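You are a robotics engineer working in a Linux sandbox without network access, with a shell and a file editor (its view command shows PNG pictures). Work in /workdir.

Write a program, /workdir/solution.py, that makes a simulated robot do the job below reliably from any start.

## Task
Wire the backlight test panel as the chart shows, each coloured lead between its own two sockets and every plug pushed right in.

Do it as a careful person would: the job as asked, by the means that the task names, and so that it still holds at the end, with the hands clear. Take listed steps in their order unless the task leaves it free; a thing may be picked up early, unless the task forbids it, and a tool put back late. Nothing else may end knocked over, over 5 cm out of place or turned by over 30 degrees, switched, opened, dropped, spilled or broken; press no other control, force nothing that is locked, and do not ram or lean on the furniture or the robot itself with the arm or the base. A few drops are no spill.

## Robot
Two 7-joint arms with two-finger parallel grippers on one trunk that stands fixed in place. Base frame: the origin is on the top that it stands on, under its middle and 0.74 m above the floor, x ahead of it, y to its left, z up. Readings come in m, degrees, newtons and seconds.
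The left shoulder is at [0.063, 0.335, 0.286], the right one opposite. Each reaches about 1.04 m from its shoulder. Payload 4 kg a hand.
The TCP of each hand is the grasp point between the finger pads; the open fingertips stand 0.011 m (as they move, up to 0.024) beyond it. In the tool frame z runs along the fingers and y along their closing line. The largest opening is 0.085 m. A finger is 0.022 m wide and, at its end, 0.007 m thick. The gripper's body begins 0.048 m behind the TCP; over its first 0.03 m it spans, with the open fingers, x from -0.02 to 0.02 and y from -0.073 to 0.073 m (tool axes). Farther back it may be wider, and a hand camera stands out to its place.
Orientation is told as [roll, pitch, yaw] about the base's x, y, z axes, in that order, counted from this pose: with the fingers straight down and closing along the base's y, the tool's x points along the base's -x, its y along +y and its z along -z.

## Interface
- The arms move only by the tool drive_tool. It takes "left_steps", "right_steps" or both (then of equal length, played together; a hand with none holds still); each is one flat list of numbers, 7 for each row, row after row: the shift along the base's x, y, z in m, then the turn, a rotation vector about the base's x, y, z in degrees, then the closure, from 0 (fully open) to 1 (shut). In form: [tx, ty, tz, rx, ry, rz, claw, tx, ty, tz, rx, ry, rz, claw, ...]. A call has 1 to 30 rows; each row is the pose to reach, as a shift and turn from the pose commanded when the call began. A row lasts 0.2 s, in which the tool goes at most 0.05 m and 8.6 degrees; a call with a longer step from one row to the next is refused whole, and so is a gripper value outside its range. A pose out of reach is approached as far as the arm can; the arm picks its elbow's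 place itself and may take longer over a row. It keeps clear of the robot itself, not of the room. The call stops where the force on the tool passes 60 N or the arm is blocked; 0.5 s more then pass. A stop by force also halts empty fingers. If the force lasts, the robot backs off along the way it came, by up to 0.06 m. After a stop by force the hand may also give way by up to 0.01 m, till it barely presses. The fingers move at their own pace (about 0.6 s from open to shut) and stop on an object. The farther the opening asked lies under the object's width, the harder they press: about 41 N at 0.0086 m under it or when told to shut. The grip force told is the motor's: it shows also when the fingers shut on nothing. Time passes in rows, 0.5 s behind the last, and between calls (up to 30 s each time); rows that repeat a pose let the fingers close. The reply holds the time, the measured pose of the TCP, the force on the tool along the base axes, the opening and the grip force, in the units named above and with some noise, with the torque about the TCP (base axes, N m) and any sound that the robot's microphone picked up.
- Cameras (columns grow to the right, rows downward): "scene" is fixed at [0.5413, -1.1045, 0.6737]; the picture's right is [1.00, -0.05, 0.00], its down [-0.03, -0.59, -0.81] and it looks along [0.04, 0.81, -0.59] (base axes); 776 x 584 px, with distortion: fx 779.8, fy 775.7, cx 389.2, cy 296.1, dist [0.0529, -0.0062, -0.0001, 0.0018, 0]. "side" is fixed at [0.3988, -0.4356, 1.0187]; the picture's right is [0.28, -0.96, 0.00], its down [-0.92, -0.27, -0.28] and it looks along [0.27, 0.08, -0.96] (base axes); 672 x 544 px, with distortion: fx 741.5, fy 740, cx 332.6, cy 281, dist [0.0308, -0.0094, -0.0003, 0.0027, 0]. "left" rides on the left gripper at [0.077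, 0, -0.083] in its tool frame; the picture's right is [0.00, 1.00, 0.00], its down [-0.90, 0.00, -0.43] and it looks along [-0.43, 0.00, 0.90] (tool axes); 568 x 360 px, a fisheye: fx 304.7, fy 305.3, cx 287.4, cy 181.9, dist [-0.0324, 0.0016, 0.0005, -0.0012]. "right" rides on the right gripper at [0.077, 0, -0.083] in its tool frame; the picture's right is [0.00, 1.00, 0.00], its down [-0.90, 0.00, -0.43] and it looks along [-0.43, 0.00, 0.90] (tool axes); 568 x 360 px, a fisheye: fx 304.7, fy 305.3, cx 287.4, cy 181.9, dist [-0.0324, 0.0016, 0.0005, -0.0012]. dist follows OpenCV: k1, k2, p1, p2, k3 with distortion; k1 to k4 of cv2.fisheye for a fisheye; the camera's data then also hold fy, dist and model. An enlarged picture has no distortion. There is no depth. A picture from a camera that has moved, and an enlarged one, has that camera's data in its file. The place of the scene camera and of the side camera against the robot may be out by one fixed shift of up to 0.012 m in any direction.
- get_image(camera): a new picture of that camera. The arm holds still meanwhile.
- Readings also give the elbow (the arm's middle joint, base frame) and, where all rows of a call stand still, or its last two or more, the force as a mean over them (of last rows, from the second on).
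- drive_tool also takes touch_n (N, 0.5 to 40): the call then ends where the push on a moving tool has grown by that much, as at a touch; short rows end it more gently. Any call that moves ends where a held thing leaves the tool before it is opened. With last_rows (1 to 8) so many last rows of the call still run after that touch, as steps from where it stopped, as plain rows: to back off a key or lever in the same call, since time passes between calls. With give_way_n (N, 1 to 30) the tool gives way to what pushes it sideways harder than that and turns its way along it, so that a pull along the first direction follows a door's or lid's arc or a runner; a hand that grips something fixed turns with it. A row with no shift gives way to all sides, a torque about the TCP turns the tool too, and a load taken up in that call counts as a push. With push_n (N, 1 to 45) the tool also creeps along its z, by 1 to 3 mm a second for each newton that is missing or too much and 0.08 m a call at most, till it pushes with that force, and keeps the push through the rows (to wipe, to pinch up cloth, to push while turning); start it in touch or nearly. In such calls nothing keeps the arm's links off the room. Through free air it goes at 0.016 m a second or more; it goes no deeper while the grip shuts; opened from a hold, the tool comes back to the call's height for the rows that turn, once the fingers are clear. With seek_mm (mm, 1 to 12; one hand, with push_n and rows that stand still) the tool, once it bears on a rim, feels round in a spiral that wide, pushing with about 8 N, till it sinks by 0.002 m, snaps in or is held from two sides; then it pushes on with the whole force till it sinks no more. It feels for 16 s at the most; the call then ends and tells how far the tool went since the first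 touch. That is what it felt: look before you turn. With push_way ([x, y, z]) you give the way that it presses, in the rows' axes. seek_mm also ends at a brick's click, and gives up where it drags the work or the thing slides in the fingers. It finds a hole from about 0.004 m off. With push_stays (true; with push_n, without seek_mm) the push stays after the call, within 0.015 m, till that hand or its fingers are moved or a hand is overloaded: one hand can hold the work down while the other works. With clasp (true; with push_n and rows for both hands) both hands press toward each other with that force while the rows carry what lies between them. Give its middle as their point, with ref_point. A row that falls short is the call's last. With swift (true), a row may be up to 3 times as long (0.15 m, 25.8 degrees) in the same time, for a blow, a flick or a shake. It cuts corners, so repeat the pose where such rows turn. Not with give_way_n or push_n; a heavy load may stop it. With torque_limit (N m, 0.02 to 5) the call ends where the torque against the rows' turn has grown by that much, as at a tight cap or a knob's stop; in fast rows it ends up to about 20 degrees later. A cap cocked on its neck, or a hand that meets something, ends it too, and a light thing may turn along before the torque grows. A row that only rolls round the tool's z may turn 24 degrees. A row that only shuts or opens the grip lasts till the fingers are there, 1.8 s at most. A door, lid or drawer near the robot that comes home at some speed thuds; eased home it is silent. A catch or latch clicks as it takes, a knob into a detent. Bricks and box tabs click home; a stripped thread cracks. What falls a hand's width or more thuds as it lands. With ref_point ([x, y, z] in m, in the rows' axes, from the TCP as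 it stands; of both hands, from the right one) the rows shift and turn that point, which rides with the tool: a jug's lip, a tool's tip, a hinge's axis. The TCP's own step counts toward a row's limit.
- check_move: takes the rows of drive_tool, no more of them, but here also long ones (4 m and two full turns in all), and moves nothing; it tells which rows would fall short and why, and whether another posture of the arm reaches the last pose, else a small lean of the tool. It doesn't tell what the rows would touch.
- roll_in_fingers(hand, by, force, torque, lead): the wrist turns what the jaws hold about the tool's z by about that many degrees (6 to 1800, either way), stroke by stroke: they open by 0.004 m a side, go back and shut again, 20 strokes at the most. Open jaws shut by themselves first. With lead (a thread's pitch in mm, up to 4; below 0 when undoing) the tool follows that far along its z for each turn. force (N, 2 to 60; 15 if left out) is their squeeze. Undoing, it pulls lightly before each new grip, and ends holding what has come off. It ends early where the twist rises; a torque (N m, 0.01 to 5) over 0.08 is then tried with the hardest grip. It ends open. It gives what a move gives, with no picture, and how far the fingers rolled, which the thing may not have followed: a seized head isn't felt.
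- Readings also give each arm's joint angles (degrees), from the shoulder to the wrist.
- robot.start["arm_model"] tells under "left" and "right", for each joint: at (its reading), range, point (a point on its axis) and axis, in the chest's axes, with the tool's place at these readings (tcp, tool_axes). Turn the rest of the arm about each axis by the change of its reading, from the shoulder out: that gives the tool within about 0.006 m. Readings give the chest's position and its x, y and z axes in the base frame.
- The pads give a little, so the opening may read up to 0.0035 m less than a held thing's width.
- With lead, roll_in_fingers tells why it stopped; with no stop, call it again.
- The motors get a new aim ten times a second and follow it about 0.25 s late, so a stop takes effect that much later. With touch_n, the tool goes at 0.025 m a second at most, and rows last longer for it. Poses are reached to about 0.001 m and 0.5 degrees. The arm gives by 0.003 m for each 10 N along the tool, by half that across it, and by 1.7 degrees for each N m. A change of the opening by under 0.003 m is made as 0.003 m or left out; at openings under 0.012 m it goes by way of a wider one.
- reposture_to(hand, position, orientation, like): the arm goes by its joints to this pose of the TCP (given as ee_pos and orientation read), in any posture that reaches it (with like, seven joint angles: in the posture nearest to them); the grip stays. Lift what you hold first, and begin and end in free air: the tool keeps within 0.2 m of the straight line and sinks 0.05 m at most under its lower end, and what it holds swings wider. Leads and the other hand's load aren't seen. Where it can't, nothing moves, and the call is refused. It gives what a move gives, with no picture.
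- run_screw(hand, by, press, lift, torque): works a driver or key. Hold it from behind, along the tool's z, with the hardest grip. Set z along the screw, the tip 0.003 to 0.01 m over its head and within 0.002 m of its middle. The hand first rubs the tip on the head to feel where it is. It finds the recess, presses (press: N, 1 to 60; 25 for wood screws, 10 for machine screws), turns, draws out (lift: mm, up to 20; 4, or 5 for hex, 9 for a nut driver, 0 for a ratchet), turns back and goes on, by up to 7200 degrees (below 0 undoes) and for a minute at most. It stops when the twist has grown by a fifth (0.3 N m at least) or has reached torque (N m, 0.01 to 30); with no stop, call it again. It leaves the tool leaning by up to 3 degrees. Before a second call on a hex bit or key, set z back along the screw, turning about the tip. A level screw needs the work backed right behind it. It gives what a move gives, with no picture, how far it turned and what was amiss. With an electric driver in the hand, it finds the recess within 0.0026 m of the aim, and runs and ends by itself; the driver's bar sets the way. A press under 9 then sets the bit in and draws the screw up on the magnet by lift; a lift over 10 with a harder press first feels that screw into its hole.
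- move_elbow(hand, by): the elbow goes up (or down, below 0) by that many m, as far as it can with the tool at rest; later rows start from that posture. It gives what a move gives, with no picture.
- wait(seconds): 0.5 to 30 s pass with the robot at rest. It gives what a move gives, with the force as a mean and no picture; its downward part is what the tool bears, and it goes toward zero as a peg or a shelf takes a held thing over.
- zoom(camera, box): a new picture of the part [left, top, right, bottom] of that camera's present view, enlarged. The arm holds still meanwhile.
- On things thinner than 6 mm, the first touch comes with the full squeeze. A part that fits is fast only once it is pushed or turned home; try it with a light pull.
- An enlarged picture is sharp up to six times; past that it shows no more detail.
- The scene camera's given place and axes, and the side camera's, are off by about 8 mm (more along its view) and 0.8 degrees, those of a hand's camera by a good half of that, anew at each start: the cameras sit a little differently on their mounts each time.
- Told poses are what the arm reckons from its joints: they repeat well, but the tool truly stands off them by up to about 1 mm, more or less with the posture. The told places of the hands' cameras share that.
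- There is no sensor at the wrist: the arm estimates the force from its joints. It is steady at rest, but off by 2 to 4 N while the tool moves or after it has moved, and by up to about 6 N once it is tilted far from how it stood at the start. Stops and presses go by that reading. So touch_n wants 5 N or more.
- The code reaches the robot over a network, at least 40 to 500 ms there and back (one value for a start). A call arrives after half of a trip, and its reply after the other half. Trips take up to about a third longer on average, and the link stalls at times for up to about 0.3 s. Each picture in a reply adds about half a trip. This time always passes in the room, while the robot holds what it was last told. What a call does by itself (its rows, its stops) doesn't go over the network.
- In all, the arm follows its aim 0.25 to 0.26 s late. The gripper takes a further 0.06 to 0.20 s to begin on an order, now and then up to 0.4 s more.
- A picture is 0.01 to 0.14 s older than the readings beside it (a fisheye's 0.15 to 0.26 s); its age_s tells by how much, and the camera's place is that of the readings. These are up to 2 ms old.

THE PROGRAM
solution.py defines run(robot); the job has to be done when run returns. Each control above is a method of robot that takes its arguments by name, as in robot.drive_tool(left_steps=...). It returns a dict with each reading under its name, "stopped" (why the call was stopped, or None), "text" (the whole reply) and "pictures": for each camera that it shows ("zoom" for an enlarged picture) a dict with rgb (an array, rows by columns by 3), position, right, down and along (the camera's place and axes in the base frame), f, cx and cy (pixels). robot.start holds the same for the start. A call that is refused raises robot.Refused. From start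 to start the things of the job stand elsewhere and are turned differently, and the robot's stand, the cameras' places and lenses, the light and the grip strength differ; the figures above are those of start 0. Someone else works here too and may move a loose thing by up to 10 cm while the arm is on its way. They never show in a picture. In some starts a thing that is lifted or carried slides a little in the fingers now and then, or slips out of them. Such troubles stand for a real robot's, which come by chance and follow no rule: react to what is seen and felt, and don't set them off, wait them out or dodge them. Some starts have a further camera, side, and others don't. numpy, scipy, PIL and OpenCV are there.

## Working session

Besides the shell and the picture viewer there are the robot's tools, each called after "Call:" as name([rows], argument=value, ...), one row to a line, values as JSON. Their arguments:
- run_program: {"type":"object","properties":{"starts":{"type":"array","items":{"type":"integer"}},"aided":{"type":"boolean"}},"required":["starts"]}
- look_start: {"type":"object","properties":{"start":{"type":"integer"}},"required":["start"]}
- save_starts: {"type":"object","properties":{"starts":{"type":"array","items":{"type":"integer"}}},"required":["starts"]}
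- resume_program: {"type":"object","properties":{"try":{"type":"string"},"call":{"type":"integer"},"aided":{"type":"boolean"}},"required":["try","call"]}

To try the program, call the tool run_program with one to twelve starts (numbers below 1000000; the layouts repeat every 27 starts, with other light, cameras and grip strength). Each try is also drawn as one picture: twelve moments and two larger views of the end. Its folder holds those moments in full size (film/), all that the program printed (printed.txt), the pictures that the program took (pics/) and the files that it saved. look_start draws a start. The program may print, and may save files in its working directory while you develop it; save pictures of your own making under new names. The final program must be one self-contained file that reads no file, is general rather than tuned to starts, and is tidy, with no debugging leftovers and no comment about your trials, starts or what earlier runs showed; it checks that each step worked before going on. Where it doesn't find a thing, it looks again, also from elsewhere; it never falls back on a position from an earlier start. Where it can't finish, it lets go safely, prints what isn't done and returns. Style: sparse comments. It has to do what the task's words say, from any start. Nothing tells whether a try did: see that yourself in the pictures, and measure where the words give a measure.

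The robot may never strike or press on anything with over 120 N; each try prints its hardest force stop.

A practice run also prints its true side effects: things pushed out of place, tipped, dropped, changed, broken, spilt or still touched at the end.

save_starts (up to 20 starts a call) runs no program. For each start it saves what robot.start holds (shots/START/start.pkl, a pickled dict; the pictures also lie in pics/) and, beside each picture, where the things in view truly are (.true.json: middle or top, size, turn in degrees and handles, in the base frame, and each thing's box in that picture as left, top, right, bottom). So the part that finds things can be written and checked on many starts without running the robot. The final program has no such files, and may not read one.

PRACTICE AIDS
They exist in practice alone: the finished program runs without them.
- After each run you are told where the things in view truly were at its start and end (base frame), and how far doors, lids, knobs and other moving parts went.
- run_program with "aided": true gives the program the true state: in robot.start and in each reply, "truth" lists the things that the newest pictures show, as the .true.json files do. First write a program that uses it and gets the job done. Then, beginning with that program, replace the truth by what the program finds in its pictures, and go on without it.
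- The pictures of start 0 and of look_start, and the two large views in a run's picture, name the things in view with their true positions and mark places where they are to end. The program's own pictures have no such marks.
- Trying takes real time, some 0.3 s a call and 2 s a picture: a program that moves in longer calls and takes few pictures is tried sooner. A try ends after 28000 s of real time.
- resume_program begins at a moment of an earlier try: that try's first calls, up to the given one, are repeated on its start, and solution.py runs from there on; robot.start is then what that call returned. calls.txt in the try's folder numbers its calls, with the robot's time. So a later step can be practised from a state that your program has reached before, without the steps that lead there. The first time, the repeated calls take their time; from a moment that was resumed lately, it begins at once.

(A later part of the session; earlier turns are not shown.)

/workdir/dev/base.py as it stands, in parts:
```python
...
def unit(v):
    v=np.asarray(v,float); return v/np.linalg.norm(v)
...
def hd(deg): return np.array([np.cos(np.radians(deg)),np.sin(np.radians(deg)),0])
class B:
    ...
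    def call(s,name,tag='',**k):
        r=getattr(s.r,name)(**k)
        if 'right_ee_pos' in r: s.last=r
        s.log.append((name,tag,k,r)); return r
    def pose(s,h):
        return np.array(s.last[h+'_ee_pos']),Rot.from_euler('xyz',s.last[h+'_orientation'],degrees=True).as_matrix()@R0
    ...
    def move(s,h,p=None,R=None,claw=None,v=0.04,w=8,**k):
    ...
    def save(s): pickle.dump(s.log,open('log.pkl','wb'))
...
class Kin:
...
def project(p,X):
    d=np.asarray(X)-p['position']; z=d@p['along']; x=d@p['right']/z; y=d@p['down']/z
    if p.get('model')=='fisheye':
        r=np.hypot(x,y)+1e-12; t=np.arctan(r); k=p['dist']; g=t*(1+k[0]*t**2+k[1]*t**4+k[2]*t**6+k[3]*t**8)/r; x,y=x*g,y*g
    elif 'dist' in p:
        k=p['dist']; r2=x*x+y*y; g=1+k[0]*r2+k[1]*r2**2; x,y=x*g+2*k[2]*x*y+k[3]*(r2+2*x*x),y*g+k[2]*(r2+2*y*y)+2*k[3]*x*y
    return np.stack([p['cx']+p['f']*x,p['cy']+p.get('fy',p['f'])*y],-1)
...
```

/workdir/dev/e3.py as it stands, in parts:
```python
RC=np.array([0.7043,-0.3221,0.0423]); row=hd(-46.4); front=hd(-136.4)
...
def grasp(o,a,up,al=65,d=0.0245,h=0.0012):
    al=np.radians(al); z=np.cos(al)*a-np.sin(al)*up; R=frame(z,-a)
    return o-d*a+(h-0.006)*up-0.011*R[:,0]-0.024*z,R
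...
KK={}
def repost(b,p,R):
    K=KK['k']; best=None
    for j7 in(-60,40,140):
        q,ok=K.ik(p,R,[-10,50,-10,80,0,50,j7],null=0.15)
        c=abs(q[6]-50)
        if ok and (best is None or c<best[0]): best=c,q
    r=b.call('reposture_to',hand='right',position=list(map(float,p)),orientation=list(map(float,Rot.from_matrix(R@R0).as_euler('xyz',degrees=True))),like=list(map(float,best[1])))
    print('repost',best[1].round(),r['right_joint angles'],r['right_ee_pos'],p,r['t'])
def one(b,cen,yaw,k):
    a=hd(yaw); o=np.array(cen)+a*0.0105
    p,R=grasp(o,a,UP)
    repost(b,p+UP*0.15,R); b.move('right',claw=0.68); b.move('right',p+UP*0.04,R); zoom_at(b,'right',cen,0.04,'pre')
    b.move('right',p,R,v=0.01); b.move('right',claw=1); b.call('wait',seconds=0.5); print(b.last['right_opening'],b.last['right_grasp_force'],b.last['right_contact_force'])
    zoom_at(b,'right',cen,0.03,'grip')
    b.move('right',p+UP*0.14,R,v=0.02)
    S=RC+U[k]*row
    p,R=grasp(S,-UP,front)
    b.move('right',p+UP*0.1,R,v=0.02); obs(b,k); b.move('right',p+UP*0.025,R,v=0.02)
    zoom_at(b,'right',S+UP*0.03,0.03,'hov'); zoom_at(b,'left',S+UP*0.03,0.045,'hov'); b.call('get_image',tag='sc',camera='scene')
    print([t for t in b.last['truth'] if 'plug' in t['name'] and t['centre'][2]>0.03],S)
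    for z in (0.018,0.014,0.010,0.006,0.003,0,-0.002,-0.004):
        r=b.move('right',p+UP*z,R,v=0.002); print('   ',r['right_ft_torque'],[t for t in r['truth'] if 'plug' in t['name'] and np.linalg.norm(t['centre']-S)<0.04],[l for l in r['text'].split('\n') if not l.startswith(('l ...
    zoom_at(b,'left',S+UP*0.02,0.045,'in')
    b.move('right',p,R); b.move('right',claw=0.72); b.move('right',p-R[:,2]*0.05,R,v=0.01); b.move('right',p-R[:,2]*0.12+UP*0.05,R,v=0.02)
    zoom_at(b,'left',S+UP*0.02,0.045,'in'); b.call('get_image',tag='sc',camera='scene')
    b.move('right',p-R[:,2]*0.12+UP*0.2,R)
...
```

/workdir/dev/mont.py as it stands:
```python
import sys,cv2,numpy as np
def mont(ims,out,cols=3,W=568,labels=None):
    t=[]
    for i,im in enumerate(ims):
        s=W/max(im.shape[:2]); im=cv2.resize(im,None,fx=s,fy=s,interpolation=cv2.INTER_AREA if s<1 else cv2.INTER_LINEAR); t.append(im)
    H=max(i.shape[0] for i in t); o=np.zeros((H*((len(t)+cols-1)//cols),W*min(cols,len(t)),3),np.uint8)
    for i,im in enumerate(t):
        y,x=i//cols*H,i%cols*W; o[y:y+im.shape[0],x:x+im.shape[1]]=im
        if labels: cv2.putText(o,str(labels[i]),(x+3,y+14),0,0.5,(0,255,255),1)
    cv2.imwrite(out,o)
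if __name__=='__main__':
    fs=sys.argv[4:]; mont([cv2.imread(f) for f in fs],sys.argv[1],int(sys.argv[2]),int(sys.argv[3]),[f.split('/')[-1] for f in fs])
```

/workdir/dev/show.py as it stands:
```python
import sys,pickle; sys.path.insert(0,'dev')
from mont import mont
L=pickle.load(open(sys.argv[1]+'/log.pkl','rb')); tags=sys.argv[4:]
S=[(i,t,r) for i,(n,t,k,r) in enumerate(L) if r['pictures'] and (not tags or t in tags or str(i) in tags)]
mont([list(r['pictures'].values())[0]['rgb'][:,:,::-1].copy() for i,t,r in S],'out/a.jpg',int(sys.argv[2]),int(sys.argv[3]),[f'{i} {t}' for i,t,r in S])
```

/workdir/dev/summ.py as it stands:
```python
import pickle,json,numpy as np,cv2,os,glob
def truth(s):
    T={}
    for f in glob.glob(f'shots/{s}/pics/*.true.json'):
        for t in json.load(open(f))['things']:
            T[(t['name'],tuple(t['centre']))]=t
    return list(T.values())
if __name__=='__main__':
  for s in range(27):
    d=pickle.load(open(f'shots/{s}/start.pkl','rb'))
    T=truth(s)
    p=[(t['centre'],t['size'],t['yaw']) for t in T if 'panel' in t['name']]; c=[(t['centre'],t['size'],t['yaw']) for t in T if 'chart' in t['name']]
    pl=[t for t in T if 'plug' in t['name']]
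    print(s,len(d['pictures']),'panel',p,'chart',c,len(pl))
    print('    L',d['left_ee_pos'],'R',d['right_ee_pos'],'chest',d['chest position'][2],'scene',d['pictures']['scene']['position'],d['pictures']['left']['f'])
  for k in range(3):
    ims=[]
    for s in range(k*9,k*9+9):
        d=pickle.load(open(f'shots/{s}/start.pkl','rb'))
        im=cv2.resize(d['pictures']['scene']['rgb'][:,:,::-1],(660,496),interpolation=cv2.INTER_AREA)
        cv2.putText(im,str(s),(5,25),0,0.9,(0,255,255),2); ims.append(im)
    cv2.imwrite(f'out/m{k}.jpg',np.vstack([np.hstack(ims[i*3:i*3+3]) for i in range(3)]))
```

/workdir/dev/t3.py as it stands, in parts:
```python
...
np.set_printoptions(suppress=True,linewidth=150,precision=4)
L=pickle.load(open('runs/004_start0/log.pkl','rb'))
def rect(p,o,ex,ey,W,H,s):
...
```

Call:
run_program(starts=[0], aided=true)

```text
start 0: the program ran to its end; ended at 55 s after 38 calls; force stops 0; side effects: none; picture: runs/006_start0/film.png
truly, at the start (base frame, m): red patch lead middle [0.633, -0.456, 0.003]; red banana plug middle [0.506, -0.33, 0.006], turned 121.0 degrees; red banana plug middle [0.759, -0.582, 0.006], turned 126.0 degrees; yellow patch lead middle [0.651, -0.374, 0.003]; yellow banana plug middle [0.521, -0.252, 0.006], turned 155.0 degrees; yellow banana plug middle [0.781, -0.496, 0.006], turned 162.0 degrees; green patch lead middle [0.516, -0.398, 0.003]; green banana plug middle [0.402, -0.261, 0.006], turned 116.0 degrees; green banana plug middle [0.63, -0.536, 0.006], turned 111.0 degrees; blue patch lead middle [0.57, -0.362, 0.003]; blue banana plug middle [0.44, -0.24, 0.006], turned 161.0 degrees; blue banana plug middle [0.7, -0.484, 0.006], turned 169.0 degrees; wiring chart middle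 [0.857, -0.166, 0.133], turned -46.0 degrees; backlight test panel middle [0.726, -0.301, 0.028], turned -46.0 degrees
truly, at the end (base frame, m): red patch lead middle [0.633, -0.456, 0.003]; red banana plug middle [0.506, -0.33, 0.006], turned 121.0 degrees; red banana plug middle [0.759, -0.582, 0.006], turned 126.0 degrees; yellow patch lead middle [0.726, -0.344, 0.068]; yellow banana plug middle [0.584, -0.294, 0.007], turned -19.0 degrees; yellow banana plug middle [0.793, -0.414, 0.054], turned -136.0 degrees; green patch lead middle [0.516, -0.398, 0.003]; green banana plug middle [0.402, -0.261, 0.006], turned 116.0 degrees; green banana plug middle [0.63, -0.536, 0.006], turned 111.0 degrees; blue patch lead middle [0.57, -0.362, 0.003]; blue banana plug middle [0.44, -0.24, 0.006], turned 161.0 degrees; blue banana plug middle [0.7, -0.484, 0.006], turned 169.0 degrees; backlight test panel middle [0.726, -0.301, 0.028], turned -46.0 degrees; wiring chart middle [0.857, -0.166, 0.133], turned -46.0 degrees; green lithium cell middle [0.906, -0.654, 0.038], turned -70.0 degrees; green lithium cell middle [0.937, -0.623, 0.038], turned -33.0 degrees
12 J [-54.5, 83.8, -58.4, 70.4, -15.0, 30.8, 102.2] None t 42.2
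    [0.76, -0.41, 0.58] [{'name': 'yellow banana plug', 'centre': [0.793, -0.414, 0.058], 'size': [0.012, 0.012, 0.057], 'yaw': -135.0, 'tilt': 0, 'foot_top_z': [0.029, 0.086]}] []
move right [ 0.7769 -0.4297  0.065 ] -> [0.7771, -0.4292, 0.068] [0.7, 65.4, -135.8] F [-4.5, 0.5, 21.0] op 0.012 J [-54.6, 84.1, -58.5, 70.9, -14.9, 29.7, 102.5] None t 43.7
    [0.96, -0.55, 0.67] [{'name': 'yellow banana plug', 'centre': [0.793, -0.414, 0.054], 'size': [0.012, 0.012, 0.057], 'yaw': -136.0, 'tilt': 0, 'foot_top_z': [0.025, 0.082]}] ['heard: snap']
move right [ 0.7769 -0.4297  0.063 ] -> [0.7772, -0.4295, 0.068] [0.1, 65.4, -135.9] F [-6.8, 1.3, 27.2] op 0.012 J [-54.4, 84.1, -58.3, 70.1, -14.9, 30.8, 102.3] None t 45.0
    [1.01, -0.9, 0.58] [{'name': 'yellow banana plug', 'centre': [0.793, -0.414, 0.054], 'size': [0.012, 0.012, 0.057], 'yaw': -135.0, 'tilt': 0, 'foot_top_z': [0.025, 0.082]}] []
move right [ 0.7769 -0.4297  0.067 ] -> [0.7771, -0.4291, 0.0681] [0.6, 65.1, -136.1] F [-5.2, 1.6, 28.0] op 0.012 J [-54.5, 83.8, -58.3, 71.2, -15.0, 29.3, 102.2] None t 46.4
move right [ 0.7771 -0.4291  0.0681] -> [0.7769, -0.4293, 0.0678] [0.2, 65.4, -136.5] F [-0.2, -3.6, -0.8] op 0.0235 J [-54.7, 84.1, -58.6, 71.2, -14.8, 29.4, 102.2] None t 48.5
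move right [ 0.7441 -0.4609  0.0881] -> [0.7416, -0.4657, 0.0652] [-0.7, 62.1, -137.7] F [0.5, -1.3, -1.3] op 0.0235 J [-58.9, 80.9, -56.0, 74.1, -13.8, 31.5, 100.7] None t 50.2
move right [ 0.6982 -0.5047  0.1677] -> [0.6991, -0.5042, 0.1676] [-0.1, 65.2, -136.4] F [0.4, -3.6, -1.7] op 0.0235 J [-67.3, 72.3, -59.8, 77.8, -15.1, 39.6, 97.9] None t 52.2
move right [ 0.6982 -0.5047  0.3177] -> [0.6983, -0.505, 0.3185] [-0.1, 65.0, -136.5] F [0.4, -3.6, -1.2] op 0.0235 J [-67.1, 58.1, -61.7, 71.9, -17.9, 50.1, 85.7] None t 54.7
[{'name': 'yellow patch lead', 'centre': [0.726, -0.344, 0.068], 'corners': [[0.608, -0.303, 0.01], [0.793, -0.414, 0.08], [0.789, -0.366, 0.114], [0.608, -0.303, 0.01]], 'top_z': 0.114}, {'name': 'yellow banana plug', 'centre': [0.584, -0.294, 0.007], 'size': [0.012, 0.012, 0.057], 'yaw': -19.0, 'tilt': 84, 'foot_top_z': [-0.002, 0.016]}, {'name': 'yellow banana plug', 'centre': [0.793, -0.414, 0.054], 'size': [0.012, 0.012, 0.057], 'yaw': -136.0, 'tilt': 0, 'foot_top_z': [0.025, 0.082]}, {'name': 'backlight test panel', 'centre': [0.726, -0.301, 0.028], 'size': [0.41, 0.124, 0.056], 'yaw': -46.0, 'tilt': 0, 'foot_top_z': [0.0, 0.056]}]
```

```bash
cd /workdir; R=$(ls -d runs/* | tail -1); head -20 $R/printed.txt | sed "s/'name': 'yellow banana plug', //; s/'size': [^]]*],//" | cut -c1-200; python3 dev/show.py $R 3 480 hov in sc
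```

```text
repost [-17.  52. -26.  58.  43.  59. 122.] [-17.0, 52.4, -26.0, 58.1, 43.4, 58.6, 121.3] [0.7706, -0.4864, 0.1776] [ 0.77071894 -0.48624364  0.17760019] 14.0
move right [ 0.7706 -0.4864  0.1776] -> [0.7706, -0.4864, 0.1775] [0.0, -25.1, -43.7] F [-1.3, 0.2, -0.9] op 0.0275 J [-17.0, 52.4, -26.0, 58.1, 43.4, 58.6, 121.3] None t 15.5
move right [ 0.7707 -0.4862  0.0676] -> [0.7709, -0.4856, 0.0675] [-0.1, -24.9, -43.2] F [-0.4, -0.4, 0.2] op 0.0275 J [-15.8, 59.2, -21.5, 64.3, 47.7, 46.6, 114.1] None t 16.9
move right [ 0.7707 -0.4862  0.0276] -> [0.7708, -0.4866, 0.0276] [-0.1, -25.0, -43.2] F [-0.8, 0.1, -0.7] op 0.0275 J [-15.1, 62.3, -19.5, 65.2, 49.3, 42.7, 111.4] None t 19.0
move right [ 0.7708 -0.4866  0.0276] -> [0.7709, -0.4864, 0.0284] [0.0, -25.0, -43.7] F [-0.4, 0.0, -0.1] op 0.012 J [-14.9, 62.3, -19.4, 65.0, 49.2, 42.9, 111.1] None t 20.1
0.012 40.8 [-0.2, 0.4, 0.2]
move right [ 0.7707 -0.4862  0.1676] -> [0.7697, -0.4867, 0.1665] [0.0, -24.9, -43.2] F [-1.2, 1.8, -1.7] op 0.012 J [-16.9, 52.8, -25.1, 59.1, 42.9, 57.1, 121.5] None t 23.9
move right [ 0.7769 -0.4297  0.167 ] -> [0.7776, -0.4298, 0.1672] [-0.4, 65.0, -136.8] F [-0.3, -3.1, -0.3] op 0.012 J [-54.5, 72.7, -57.8, 72.3, -17.8, 33.6, 94.6] None t 28.0
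move left [ 0.6241 -0.2767  0.2048] -> [0.625, -0.2758, 0.2045] [13.4, -37.4, -54.4] F [-0.5, 1.6, 0.2] op 0.0853 J [44.5, 55.0, -17.2, 52.7, 39.7, 40.3, 156.8] None t 31.1
move right [ 0.7769 -0.4297  0.092 ] -> [0.7773, -0.4296, 0.0925] [-0.2, 65.0, -136.7] F [0.5, -3.5, -1.6] op 0.012 J [-54.5, 80.9, -58.0, 71.5, -15.8, 30.7, 100.2] None t 32.5
[{'centre': [0.793, -0.414, 0.078],  'yaw': -136.0, 'tilt': 1, 'foot_top_z': [0.049, 0.106]}] [ 0.7925713 -0.414794   0.0423   ]
move right [ 0.7769 -0.4297  0.085 ] -> [0.7762, -0.4298, 0.0853] [-0.2, 64.9, -136.6] F [0.7, -4.0, -1.8] op 0.012 J [-54.5, 81.6, -58.0, 71.4, -15.6, 30.5, 100.7] None t 35.4
    [0.44, -0.14, 0.66] [{'centre': [0.792, -0.414, 0.071],  'yaw': -136.0, 'tilt': 1, 'foot_top_z': [0.042, 0.099]}] []
move right [ 0.7769 -0.4297  0.081 ] -> [0.7775, -0.4289, 0.0812] [-0.3, 65.1, -136.6] F [1.1, -2.7, -1.0] op 0.012 J [-54.4, 82.3, -58.1, 71.1, -15.5, 30.5, 101.1] None t 36.7
    [0.59, -0.28, 0.46] [{'centre': [0.793, -0.414, 0.067],  'yaw': -136.0, 'tilt': 1, 'foot_top_z': [0.038, 0.095]}] []
move right [ 0.7769 -0.4297  0.077 ] -> [0.7771, -0.429, 0.0796] [0.5, 65.4, -135.8] F [0.4, -1.5, 3.4] op 0.012 J [-54.6, 82.8, -58.5, 71.1, -15.3, 30.4, 101.7] None t 38.0
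    [0.6, -0.4, 0.5] [{'centre': [0.793, -0.414, 0.065],  'yaw': -136.0, 'tilt': 0, 'foot_top_z': [0.036, 0.094]}] []
move right [ 0.7769 -0.4297  0.073 ] -> [0.7769, -0.4289, 0.075] [-0.1, 65.5, -136.4] F [1.0, -1.0, 6.1] op 0.012 J [-54.6, 83.3, -58.4, 70.9, -15.3, 30.3, 101.9] None t 39.5
    [0.59, -0.27, 0.56] [{'centre': [0.793, -0.414, 0.06],  'yaw': -136.0, 'tilt': 0, 'foot_top_z': [0.032, 0.089]}] []
move right [ 0.7769 -0.4297  0.07  ] -> [0.7772, -0.429, 0.0737] [-0.3, 65.1, -136.8] F [-0.5, -0.3, 10.7] op 0.012 J [-54.4, 83.1, -58.2, 71.0, -15.3, 30.0, 101.6] None t 40.7
```

View /workdir/out/a.jpg

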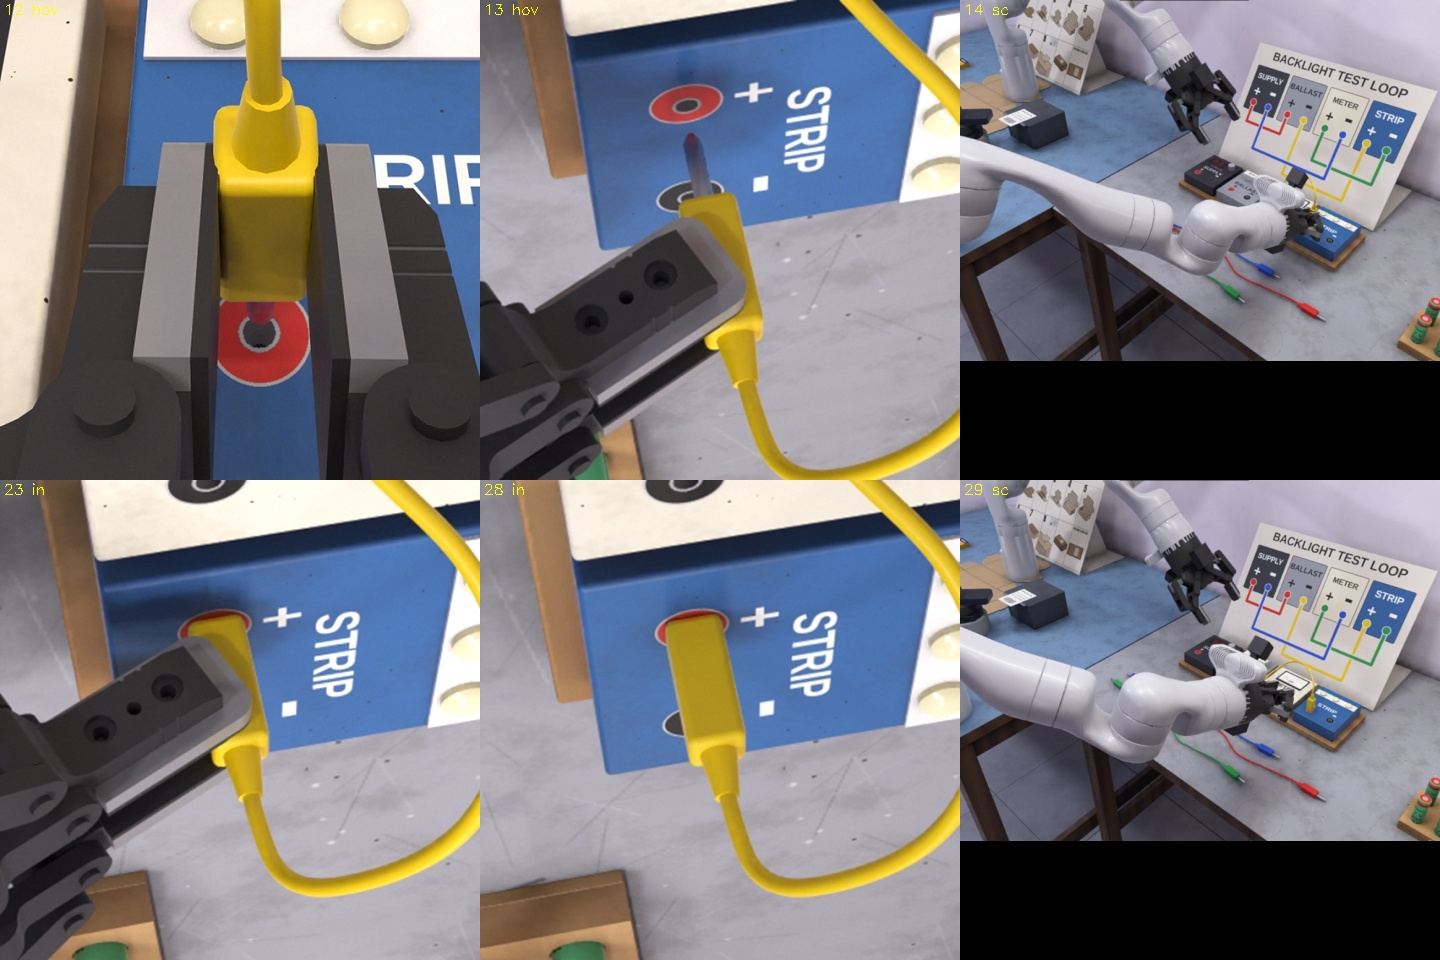

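```bash
cd /workdir
python3 - <<'E'
import sys; sys.path.insert(0,'dev')
from summ import truth
for s in range(27):
    T=truth(s); print(s,[t['top_z'] for t in T if 'lead' in t['name']],{(t['centre'][2],t['tilt']) for t in T if 'plug' in t['name']},end='; ')
E
python3 - <<'E'
s=open('/workdir/dev/e3.py').read()
s=s[:s.index('def one(')]+'''
def brief(T,col=''):
    return [(t['name'].split()[0][:3]+t['name'].split()[-1][:2],t['centre'],t.get('top_z') or t.get('tilt')) for t in T if any(k in t['name'] for k in('plug','lead','panel')) and (col in t['name'] or 'panel' in t['name'])]
def run(robot):
    b=B(robot); KK['k']=Kin(robot.start['arm_model']['right'],np.array(robot.start['chest position']))
    try:
        T=robot.start['truth']
        b.move('left',[0.35,0.2,0.38])
        P=[np.array(t['centre']) for t in T if t['name']=='yellow banana plug']; C=np.array([t for t in T if t['name']=='yellow patch lead'][0]['corners'])
        cen=max(P,key=lambda p:abs((p-RC)@row)); e=min(C,key=lambda c:np.linalg.norm(c-cen)); a=unit((cen-e)*[1,1,0])
        p,R=grasp(cen+a*0.012,a,UP)
        repost(b,p+UP*0.15,R); b.move('right',claw=0.7); b.move('right',p+UP*0.03,R); b.move('right',p,R,v=0.01); b.move('right',claw=1)
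        b.call('get_image',tag='sc',camera='side')
        for d in (UP*0.01+front*0.02,UP*0.02+front*0.05,UP*0.03+front*0.09,UP*0.08+front*0.13,UP*0.15+front*0.13):
            b.move('right',p+d,R,v=0.01,touch_n=20); r=b.call('get_image',tag='sc',camera='side'); print(brief(r['truth'],'yellow'))
        b.move('right',p+front*0.13,R); b.move('right',claw=0.7); b.move('right',p+front*0.13+UP*0.1,R)
    finally: b.save(); print(' '*1500)
'''
open('/workdir/dev/e4.py','w').write(s)
E
cat dev/base.py dev/e4.py > solution.py
```

```text
0 [0.006, 0.006, 0.006, 0.006] {(0.006, 90)}; 1 [0.006, 0.006, 0.006, 0.006] {(0.008, 97), (0.006, 89), (0.006, 90)}; 2 [0.006, 0.006, 0.006, 0.006] {(0.006, 90)}; 3 [0.007, 0.006, 0.006, 0.006] {(0.006, 89), (0.006, 90)}; 4 [0.006, 0.006, 0.006, 0.006] {(0.006, 89), (0.006, 90)}; 5 [0.006, 0.006, 0.006, 0.006] {(0.006, 90)}; 6 [0.006, 0.006, 0.006, 0.006] {(0.006, 91), (0.006, 90)}; 7 [0.006, 0.006, 0.006, 0.006] {(0.007, 93), (0.006, 90)}; 8 [0.006, 0.006, 0.006, 0.006] {(0.006, 89), (0.006, 90)}; 9 [0.006, 0.006, 0.006, 0.006] {(0.006, 89), (0.006, 90)}; 10 [0.006, 0.006, 0.006, 0.006] {(0.006, 90)}; 11 [0.006, 0.006, 0.006, 0.006] {(0.006, 90)}; 12 [0.006, 0.006, 0.006, 0.006] {(0.006, 90)}; 13 [0.006, 0.006, 0.006, 0.006] {(0.006, 90)}; 14 [0.006, 0.006, 0.006, 0.006] {(0.006, 90)}; 15 [0.006, 0.006, 0.006, 0.006] {(0.006, 90)}; 16 [0.006, 0.006, 0.006, 0.006] {(0.006, 89), (0.006, 90)}; 17 [0.006, 0.006, 0.006, 0.006] {(0.006, 90)}; 18 [0.006, 0.006, 0.006, 0.006] {(0.006, 90)}; 19 [0.006, 0.006, 0.006, 0.006] {(0.006, 90)}; 20 [0.006, 0.006, 0.006, 0.006] {(0.006, 90)}; 21 [0.006, 0.006, 0.006, 0.006] {(0.006, 90)}; 22 [0.006, 0.006, 0.006, 0.006] {(0.006, 90)}; 23 [0.006, 0.006, 0.006, 0.006] {(0.006, 90)}; 24 [0.006, 0.006, 0.01, 0.006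] {(0.006, 88), (0.006, 90)}; 25 [0.006, 0.006, 0.006, 0.006] {(0.006, 90)}; 26 [0.006, 0.006, 0.006, 0.006] {(0.008, 96), (0.006, 90)}; 
```

Call:
run_program(starts=[7,24], aided=true)

```text
start 7: the program ran to its end; ended at 47 s after 20 calls; force stops 0; side effects: none; picture: runs/007_start7/film.png
truly, at the start (base frame, m): red patch lead middle [0.595, -0.433, 0.003]; red banana plug middle [0.463, -0.312, 0.006], turned 123.0 degrees; red banana plug middle [0.726, -0.554, 0.006], turned 129.0 degrees; yellow patch lead middle [0.741, -0.381, 0.002]; yellow banana plug middle [0.584, -0.295, 0.006], turned 129.0 degrees; yellow banana plug middle [0.897, -0.467, 0.007], turned 152.0 degrees; green patch lead middle [0.5, -0.433, 0.003]; green banana plug middle [0.376, -0.304, 0.006], turned 120.0 degrees; green banana plug middle [0.624, -0.561, 0.006], turned 116.0 degrees; blue patch lead middle [0.565, -0.306, 0.003]; blue banana plug middle [0.438, -0.182, 0.006], turned 159.0 degrees; blue banana plug middle [0.692, -0.431, 0.006], turned 169.0 degrees
truly, at the end (base frame, m): red patch lead middle [0.595, -0.433, 0.003]; red banana plug middle [0.463, -0.312, 0.006], turned 123.0 degrees; red banana plug middle [0.726, -0.554, 0.006], turned 129.0 degrees; yellow patch lead middle [0.722, -0.444, 0.004]; yellow banana plug middle [0.601, -0.318, 0.009], turned 149.0 degrees; yellow banana plug middle [0.815, -0.568, 0.01], turned -95.0 degrees; green patch lead middle [0.5, -0.433, 0.003]; green banana plug middle [0.376, -0.304, 0.006], turned 120.0 degrees; green banana plug middle [0.624, -0.561, 0.006], turned 116.0 degrees; blue patch lead middle [0.565, -0.306, 0.003]; blue banana plug middle [0.438, -0.182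, 0.006], turned 158.0 degrees; blue banana plug middle [0.684, -0.438, 0.006], turned 61.0 degrees; green lithium cell middle [0.906, -0.654, 0.038], turned -70.0 degrees; green lithium cell middle [0.937, -0.623, 0.038], turned -33.0 degrees; green lithium cell middle [0.931, -0.68, 0.038], turned -46.0 degrees; green lithium cell middle [0.962, -0.648, 0.038], turned -59.0 degrees
.057), ('yelpl', [0.589, -0.299, 0.008], 97), ('yelpl', [0.796, -0.554, 0.058], 90)]
move right [ 0.7916 -0.5508  0.1786] -> [0.7799, -0.5447, 0.1143] [-0.4, -20.3, -27.4] F [-1.2, 0.4, -5.1] op 0.0121 J [-22.3, 58.6, -19.8, 53.1, 27.6, 52.3, 153.4] stopped in row 10 (right hand): the arm was blocked; the commanded pose is now the measured one t 41.5
[('yelle', [0.713, -0.443, 0.019], 0.093), ('yelpl', [0.601, -0.318, 0.009], 99), ('yelpl', [0.791, -0.549, 0.093], 88)]
move right [ 0.7916 -0.5508  0.0286] -> [0.7935, -0.5498, 0.0314] [0.4, -24.9, -27.5] F [0.7, -0.5, -0.8] op 0.0121 J [-21.4, 63.6, -15.8, 59.8, 31.7, 36.1, 147.5] None t 43.9
move right [ 0.7935 -0.5498  0.0314] -> [0.7933, -0.5499, 0.032] [0.3, -24.9, -27.5] F [0.1, -0.9, 0.1] op 0.0261 J [-21.4, 63.6, -15.9, 59.8, 31.7, 36.2, 147.5] None t 45.7
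move right [ 0.7916 -0.5508  0.1286] -> [0.7914, -0.5508, 0.129] [-0.1, -25.1, -27.2] F [0.1, 0.2, -2.5] op 0.0261 J [-22.5, 56.6, -19.3, 56.6, 29.9, 46.5, 151.2] None t 47.0

start 24: the program crashed; ended at 2 s after 1 calls; force stops 0; side effects: none; picture: runs/007_start24/film.png
truly, at the start (base frame, m): red patch lead middle [0.501, -0.333, 0.004]; red banana plug middle [0.388, -0.195, 0.006], turned -165.0 degrees; red banana plug middle [0.611, -0.474, 0.006], turned 80.0 degrees; yellow patch lead middle [0.765, -0.389, 0.003]; yellow banana plug middle [0.607, -0.305, 0.006], turned -179.0 degrees; yellow banana plug middle [0.923, -0.472, 0.006], turned 154.0 degrees; green patch lead middle [0.644, -0.487, 0.005]; green banana plug middle [0.477, -0.476, 0.006], turned 45.0 degrees; green banana plug middle [0.802, -0.565, 0.006], turned -145.0 degrees; blue patch lead middle [0.547, -0.386, 0.003]; blue banana plug middle [0.387, -0.307, 0.006], turned 168.0 degrees; blue banana plug middle [0.707, -0.465, 0.006], turned 165.0 degrees
truly, at the end (base frame, m): red patch lead middle [0.501, -0.333, 0.004]; red banana plug middle [0.388, -0.195, 0.006], turned -165.0 degrees; red banana plug middle [0.611, -0.474, 0.006], turned 80.0 degrees; yellow patch lead middle [0.765, -0.389, 0.003]; yellow banana plug middle [0.607, -0.305, 0.006], turned -179.0 degrees; yellow banana plug middle [0.923, -0.472, 0.006], turned 154.0 degrees; green patch lead middle [0.644, -0.487, 0.005]; green banana plug middle [0.477, -0.476, 0.006], turned 45.0 degrees; green banana plug middle [0.802, -0.565, 0.006], turned -145.0 degrees; blue patch lead middle [0.547, -0.386, 0.003]; blue banana plug middle [0.387, -0.307, 0.006], turned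 168.0 degrees; blue banana plug middle [0.707, -0.465, 0.006], turned 165.0 degrees
.1, -0.1, 0.1] F [-0.4, -0.7, -2.5] op 0.0853 J [18.2, 0.5, -5.6, 92.6, 0.0, 86.8, 156.1] None t 2.2
                                                                                                                                                                                                                                                                                                                                                                                                                                                                                                                                                                                                                                                                                                                                                                                                                                                                                                                                                                                                                                                                                                                                                                                                                                                                                                                                                                                                                                                                                                                                                            
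Traceback (most recent call last):
  File "solution.py", line 104, in run
    repost(b,p+UP*0.15,R); b.move('right',claw=0.7); b.move('right',p+UP*0.03,R); b.move('right',p,R,v=0.01); b.move('right',claw=1)
    ~~~~~~^^^^^^^^^^^^^^^
  File "solution.py", line 91, in repost
    r=b.call('reposture_to',hand='right',position=list(map(float,p)),orientation=list(map(float,Rot.from_matrix(R@R0).as_euler('xyz',degrees=True))),like=list(map(float,best[1])))
                                                                                                                                                                         ~~~~^^^
TypeError: 'NoneType' object is not subscriptable
```

```bash
cd /workdir; for R in $(ls -d runs/* | tail -2); do sed -n 6,16p $R/printed.txt | sed 's/J \[[^]]*\]//' | cut -c1-200; done; python3 dev/show.py $R 3 500 sc
```

```text
  File "solution.py", line 104, in run
    repost(b,p+UP*0.15,R); b.move('right',claw=0.7); b.move('right',p+UP*0.03,R); b.move('right',p,R,v=0.01); b.move('right',claw=1)
    ~~~~~~^^^^^^^^^^^^^^^
  File "solution.py", line 91, in repost
    r=b.call('reposture_to',hand='right',position=list(map(float,p)),orientation=list(map(float,Rot.from_matrix(R@R0).as_euler('xyz',degrees=True))),like=list(map(float,best[1])))
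                                                                                                                                                                         ~~~~^^^
TypeError: 'NoneType' object is not subscriptable
move right [ 0.8852 -0.4614  0.0281] -> [0.8853, -0.4613, 0.0281] [0.0, -24.8, -27.3] F [-0.4, -1.5, 0.5] op 0.0121  None t 24.5
move right [ 0.8713 -0.4749  0.0386] -> [0.8702, -0.4726, 0.0372] [0.4, -24.6, -27.9] F [-1.7, 3.1, -3.5] op 0.0121  None t 26.4
[('yelle', [0.739, -0.382, 0.003], 0.015), ('yelpl', [0.584, -0.295, 0.006], 90), ('yelpl', [0.882, -0.479, 0.016], 92)]
move right [ 0.8496 -0.4956  0.0486] -> [0.849, -0.4914, 0.0441] [0.1, -24.5, -27.6] F [-1.6, 6.6, -5.2] op 0.0121  None t 28.8
[('yelle', [0.735, -0.387, 0.004], 0.021), ('yelpl', [0.584, -0.295, 0.006], 90), ('yelpl', [0.861, -0.498, 0.023], 92)]
move right [ 0.8206 -0.5232  0.0586] -> [0.8195, -0.5212, 0.0561] [0.0, -25.0, -27.7] F [-1.6, 8.7, -6.7] op 0.0121  None t 31.7
[('yelle', [0.725, -0.401, 0.005], 0.033), ('yelpl', [0.584, -0.295, 0.006], 90), ('yelpl', [0.831, -0.528, 0.035], 92)]
move right [ 0.7916 -0.5508  0.1086] -> [0.7851, -0.548, 0.0794] [0.0, -22.9, -27.6] F [-1.0, 2.2, -3.7] op 0.0121  stopped in row 7 (right hand): the arm was blocked; the commanded pose is now the me
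[('yelle', [0.71, -0.425, 0.01], 0.057), ('yelpl', [0.589, -0.299, 0.008], 97), ('yelpl', [0.796, -0.554, 0.058], 90)]
move right [ 0.7916 -0.5508  0.1786] -> [0.7799, -0.5447, 0.1143] [-0.4, -20.3, -27.4] F [-1.2, 0.4, -5.1] op 0.0121  stopped in row 10 (right hand): the arm was blocked; the commanded pose is now the
[('yelle', [0.713, -0.443, 0.019], 0.093), ('yelpl', [0.601, -0.318, 0.009], 99), ('yelpl', [0.791, -0.549, 0.093], 88)]
```

View /workdir/out/a.jpg

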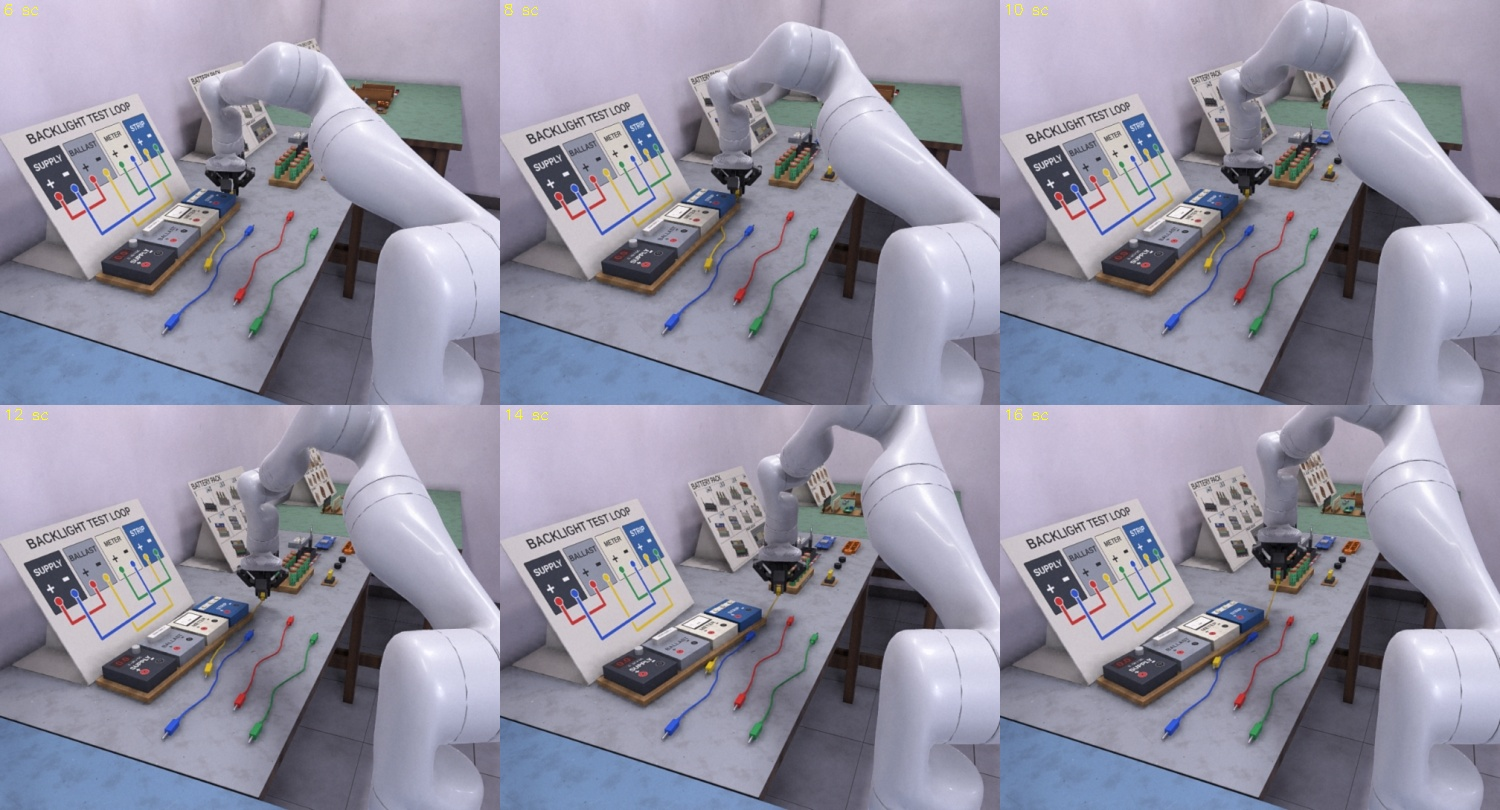

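```bash
cd /workdir
cat > dev/t4.py <<'E'
import sys; sys.path.insert(0,'dev')
from base import *
from summ import truth
import collections
S=collections.defaultdict(list)
for s in range(27):
    d=pickle.load(open(f'shots/{s}/start.pkl','rb')); T=truth(s)
    for cam in('right','left'):
        p=d['pictures'][cam]; im=p['rgb'].astype(np.float32)
        g=np.array([[x,y,0] for x in np.arange(.5,.7,.01) for y in np.arange(-.45,-.35,.01)]); uv=project(p,g).astype(np.float32)
        tb=np.median(cv2.remap(im,uv[None,:,0],uv[None,:,1],1)[0],0)
        if tb.min()<10: continue
        S['table'].append([tb[0]/tb[1],tb[2]/tb[1],tb[1]])
for k,v in S.items(): print(k,np.percentile(v,[0,10,50,90,100],axis=0).round(2).T)
import matplotlib; matplotlib.use('Agg'); import matplotlib.pyplot as plt
fig,ax=plt.subplots(2,1,figsize=(14,7))
for a,run in zip(ax,('004_start0','006_start0')):
    H=[]
    for n,t,k,r in pickle.load(open(f'runs/{run}/log.pkl','rb')):
        if n=='zoom' and k['camera']=='right':
            h=cv2.cvtColor(r['pictures']['zoom']['rgb'].astype(np.float32)/255,cv2.COLOR_RGB2HSV).reshape(-1,3); H.append(h[h[:,2]>0.2])
    H=np.vstack(H); a.hist2d((H[:,0]+30)%360-30,H[:,1],bins=(180,50),norm=matplotlib.colors.LogNorm()); a.set_xticks(range(-30,331,10))
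plt.tight_layout(); plt.savefig('out/a.png',dpi=90)
E
python3 dev/t4.py
```

```text
table [[  0.89   0.99   1.03   1.07   1.13]
 [  1.01   1.05   1.08   1.12   1.15]
 [109.74 129.39 149.24 165.16 172.63]]Traceback (most recent call last):
  File "/workdir/dev/t4.py", line 15, in <module>
    import matplotlib; matplotlib.use('Agg'); import matplotlib.pyplot as plt
    ^^^^^^^^^^^^^^^^^
ModuleNotFoundError: No module named 'matplotlib'
```

View /workdir/out/a.png

```text
The path /workdir/out/a.png does not exist. Please provide a valid path.
```

```bash
cd /workdir; cat > dev/t4.py <<'E'
import sys; sys.path.insert(0,'dev')
from base import *
out=[]
for run in sys.argv[1:]:
    H=[]
    for n,t,k,r in pickle.load(open(f'runs/{run}/log.pkl','rb')):
        if n=='zoom' and k['camera']=='right':
            h=cv2.cvtColor(r['pictures']['zoom']['rgb'].astype(np.float32)/255/np.float32([1.03,1,1.07]),cv2.COLOR_RGB2HSV).reshape(-1,3); H.append(h[h[:,2]>0.2])
    H=np.vstack(H); h=np.histogram2d(1-H[:,1],(H[:,0]+30)%360,bins=(50,180),range=((0,1),(0,360)))[0]
    im=cv2.applyColorMap(cv2.resize((np.log1p(h)/10*255).clip(0,255).astype(np.uint8),(1260,250),interpolation=0),cv2.COLORMAP_JET)
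    for x in range(-20,330,20): cv2.putText(im,str(x),(int((x+30)*3.5),245),0,0.4,(255,255,255)); im[:,int((x+30)*3.5)]=128
    im[::50]=128; out.append(im)
cv2.imwrite('out/a.png',np.vstack(out))
E
python3 dev/t4.py 004_start0 003_start0
```

```text
(no output)
```

View /workdir/out/a.png

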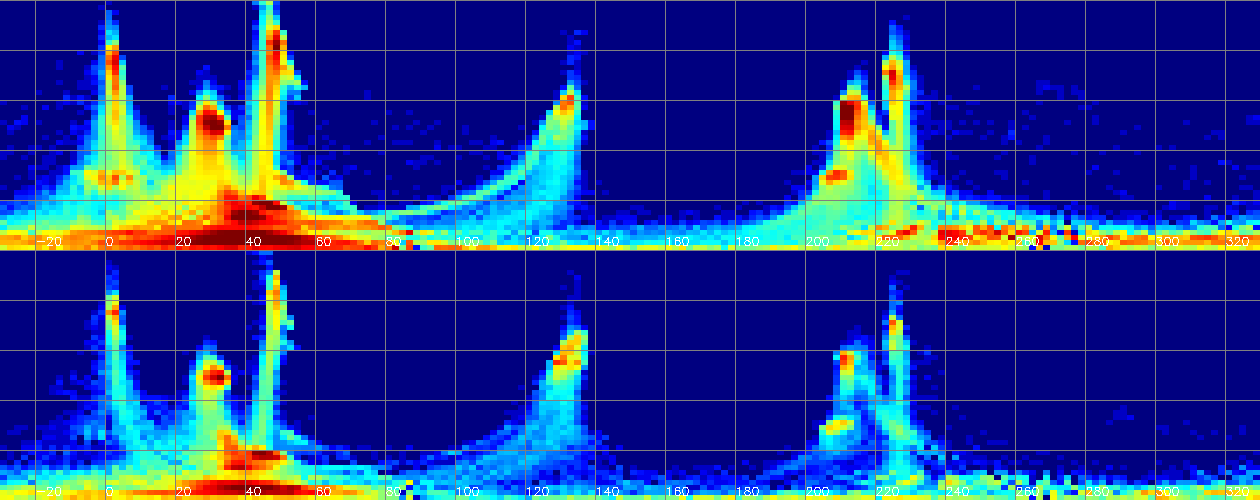

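```bash
cd /workdir
cat > dev/t5.py <<'E'
import sys; sys.path.insert(0,'dev')
from base import *
L=pickle.load(open('runs/004_start0/log.pkl','rb'))
def fix(p,e):
    C=np.column_stack([p['right'],p['down'],p['along']]); C2=C@Rot.from_rotvec(e[3:6]).as_matrix()
    return dict(p,position=p['position']+C@e[:3],right=C2[:,0],down=C2[:,1],along=C2[:,2])
e=np.r_[-.0015,-.0003,.0003,np.radians([-.169,-.548,-.119])]
out=[]
for z in(0.0423,0.012):
  u,v=np.meshgrid(np.arange(-660,660)/3000,np.arange(-300,150)/3000); X=np.array([0.7043,-0.3221,z])+u[...,None]*hd(-46.4)+v[...,None]*hd(-136.4)
  ims=[]
  for i in(21,22):
    p=fix(L[i][3]['pictures']['zoom'],e); m=project(p,X).astype(np.float32); ims.append(cv2.remap(p['rgb'][:,:,::-1],m[...,0],m[...,1],1))
  im=np.where(u[...,None]<0,ims[0],ims[1]).copy()
  if z>.02: print([ (im[330,660+int(x*3000)][::-1]/[1.03,1,1.07]).round() for x in(-.15,-.05,.05,.15)],im[300,660+84+15][::-1],im[300,660+216+15][::-1],im[300,660+216][::-1],im[300,660+216+8][::-1],im[440,600][::-1])
  for x in range(-200,201,20): cv2.line(im,(660+3*x,440),(660+3*x,450),(0,255,0)); cv2.putText(im,str(x),(648+3*x,436),0,0.35,(0,0,0))
  for y in range(-90,41,10): cv2.line(im,(0,300+3*y),(60,300+3*y),(0,255,0)); cv2.putText(im,str(y),(0,298+3*y),0,0.35,(0,0,0))
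  out.append(im if z>.02 else im[330:])
cv2.imwrite('out/a.jpg',np.vstack(out))
E
python3 dev/t5.py
```

```text
[array([65., 65., 67.]), array([144., 143., 141.]), array([244., 235., 201.]), array([ 83., 124., 167.])] [222  67  64] [69 66 64] [60 55 58] [213 207 211] [133 128 133]
```

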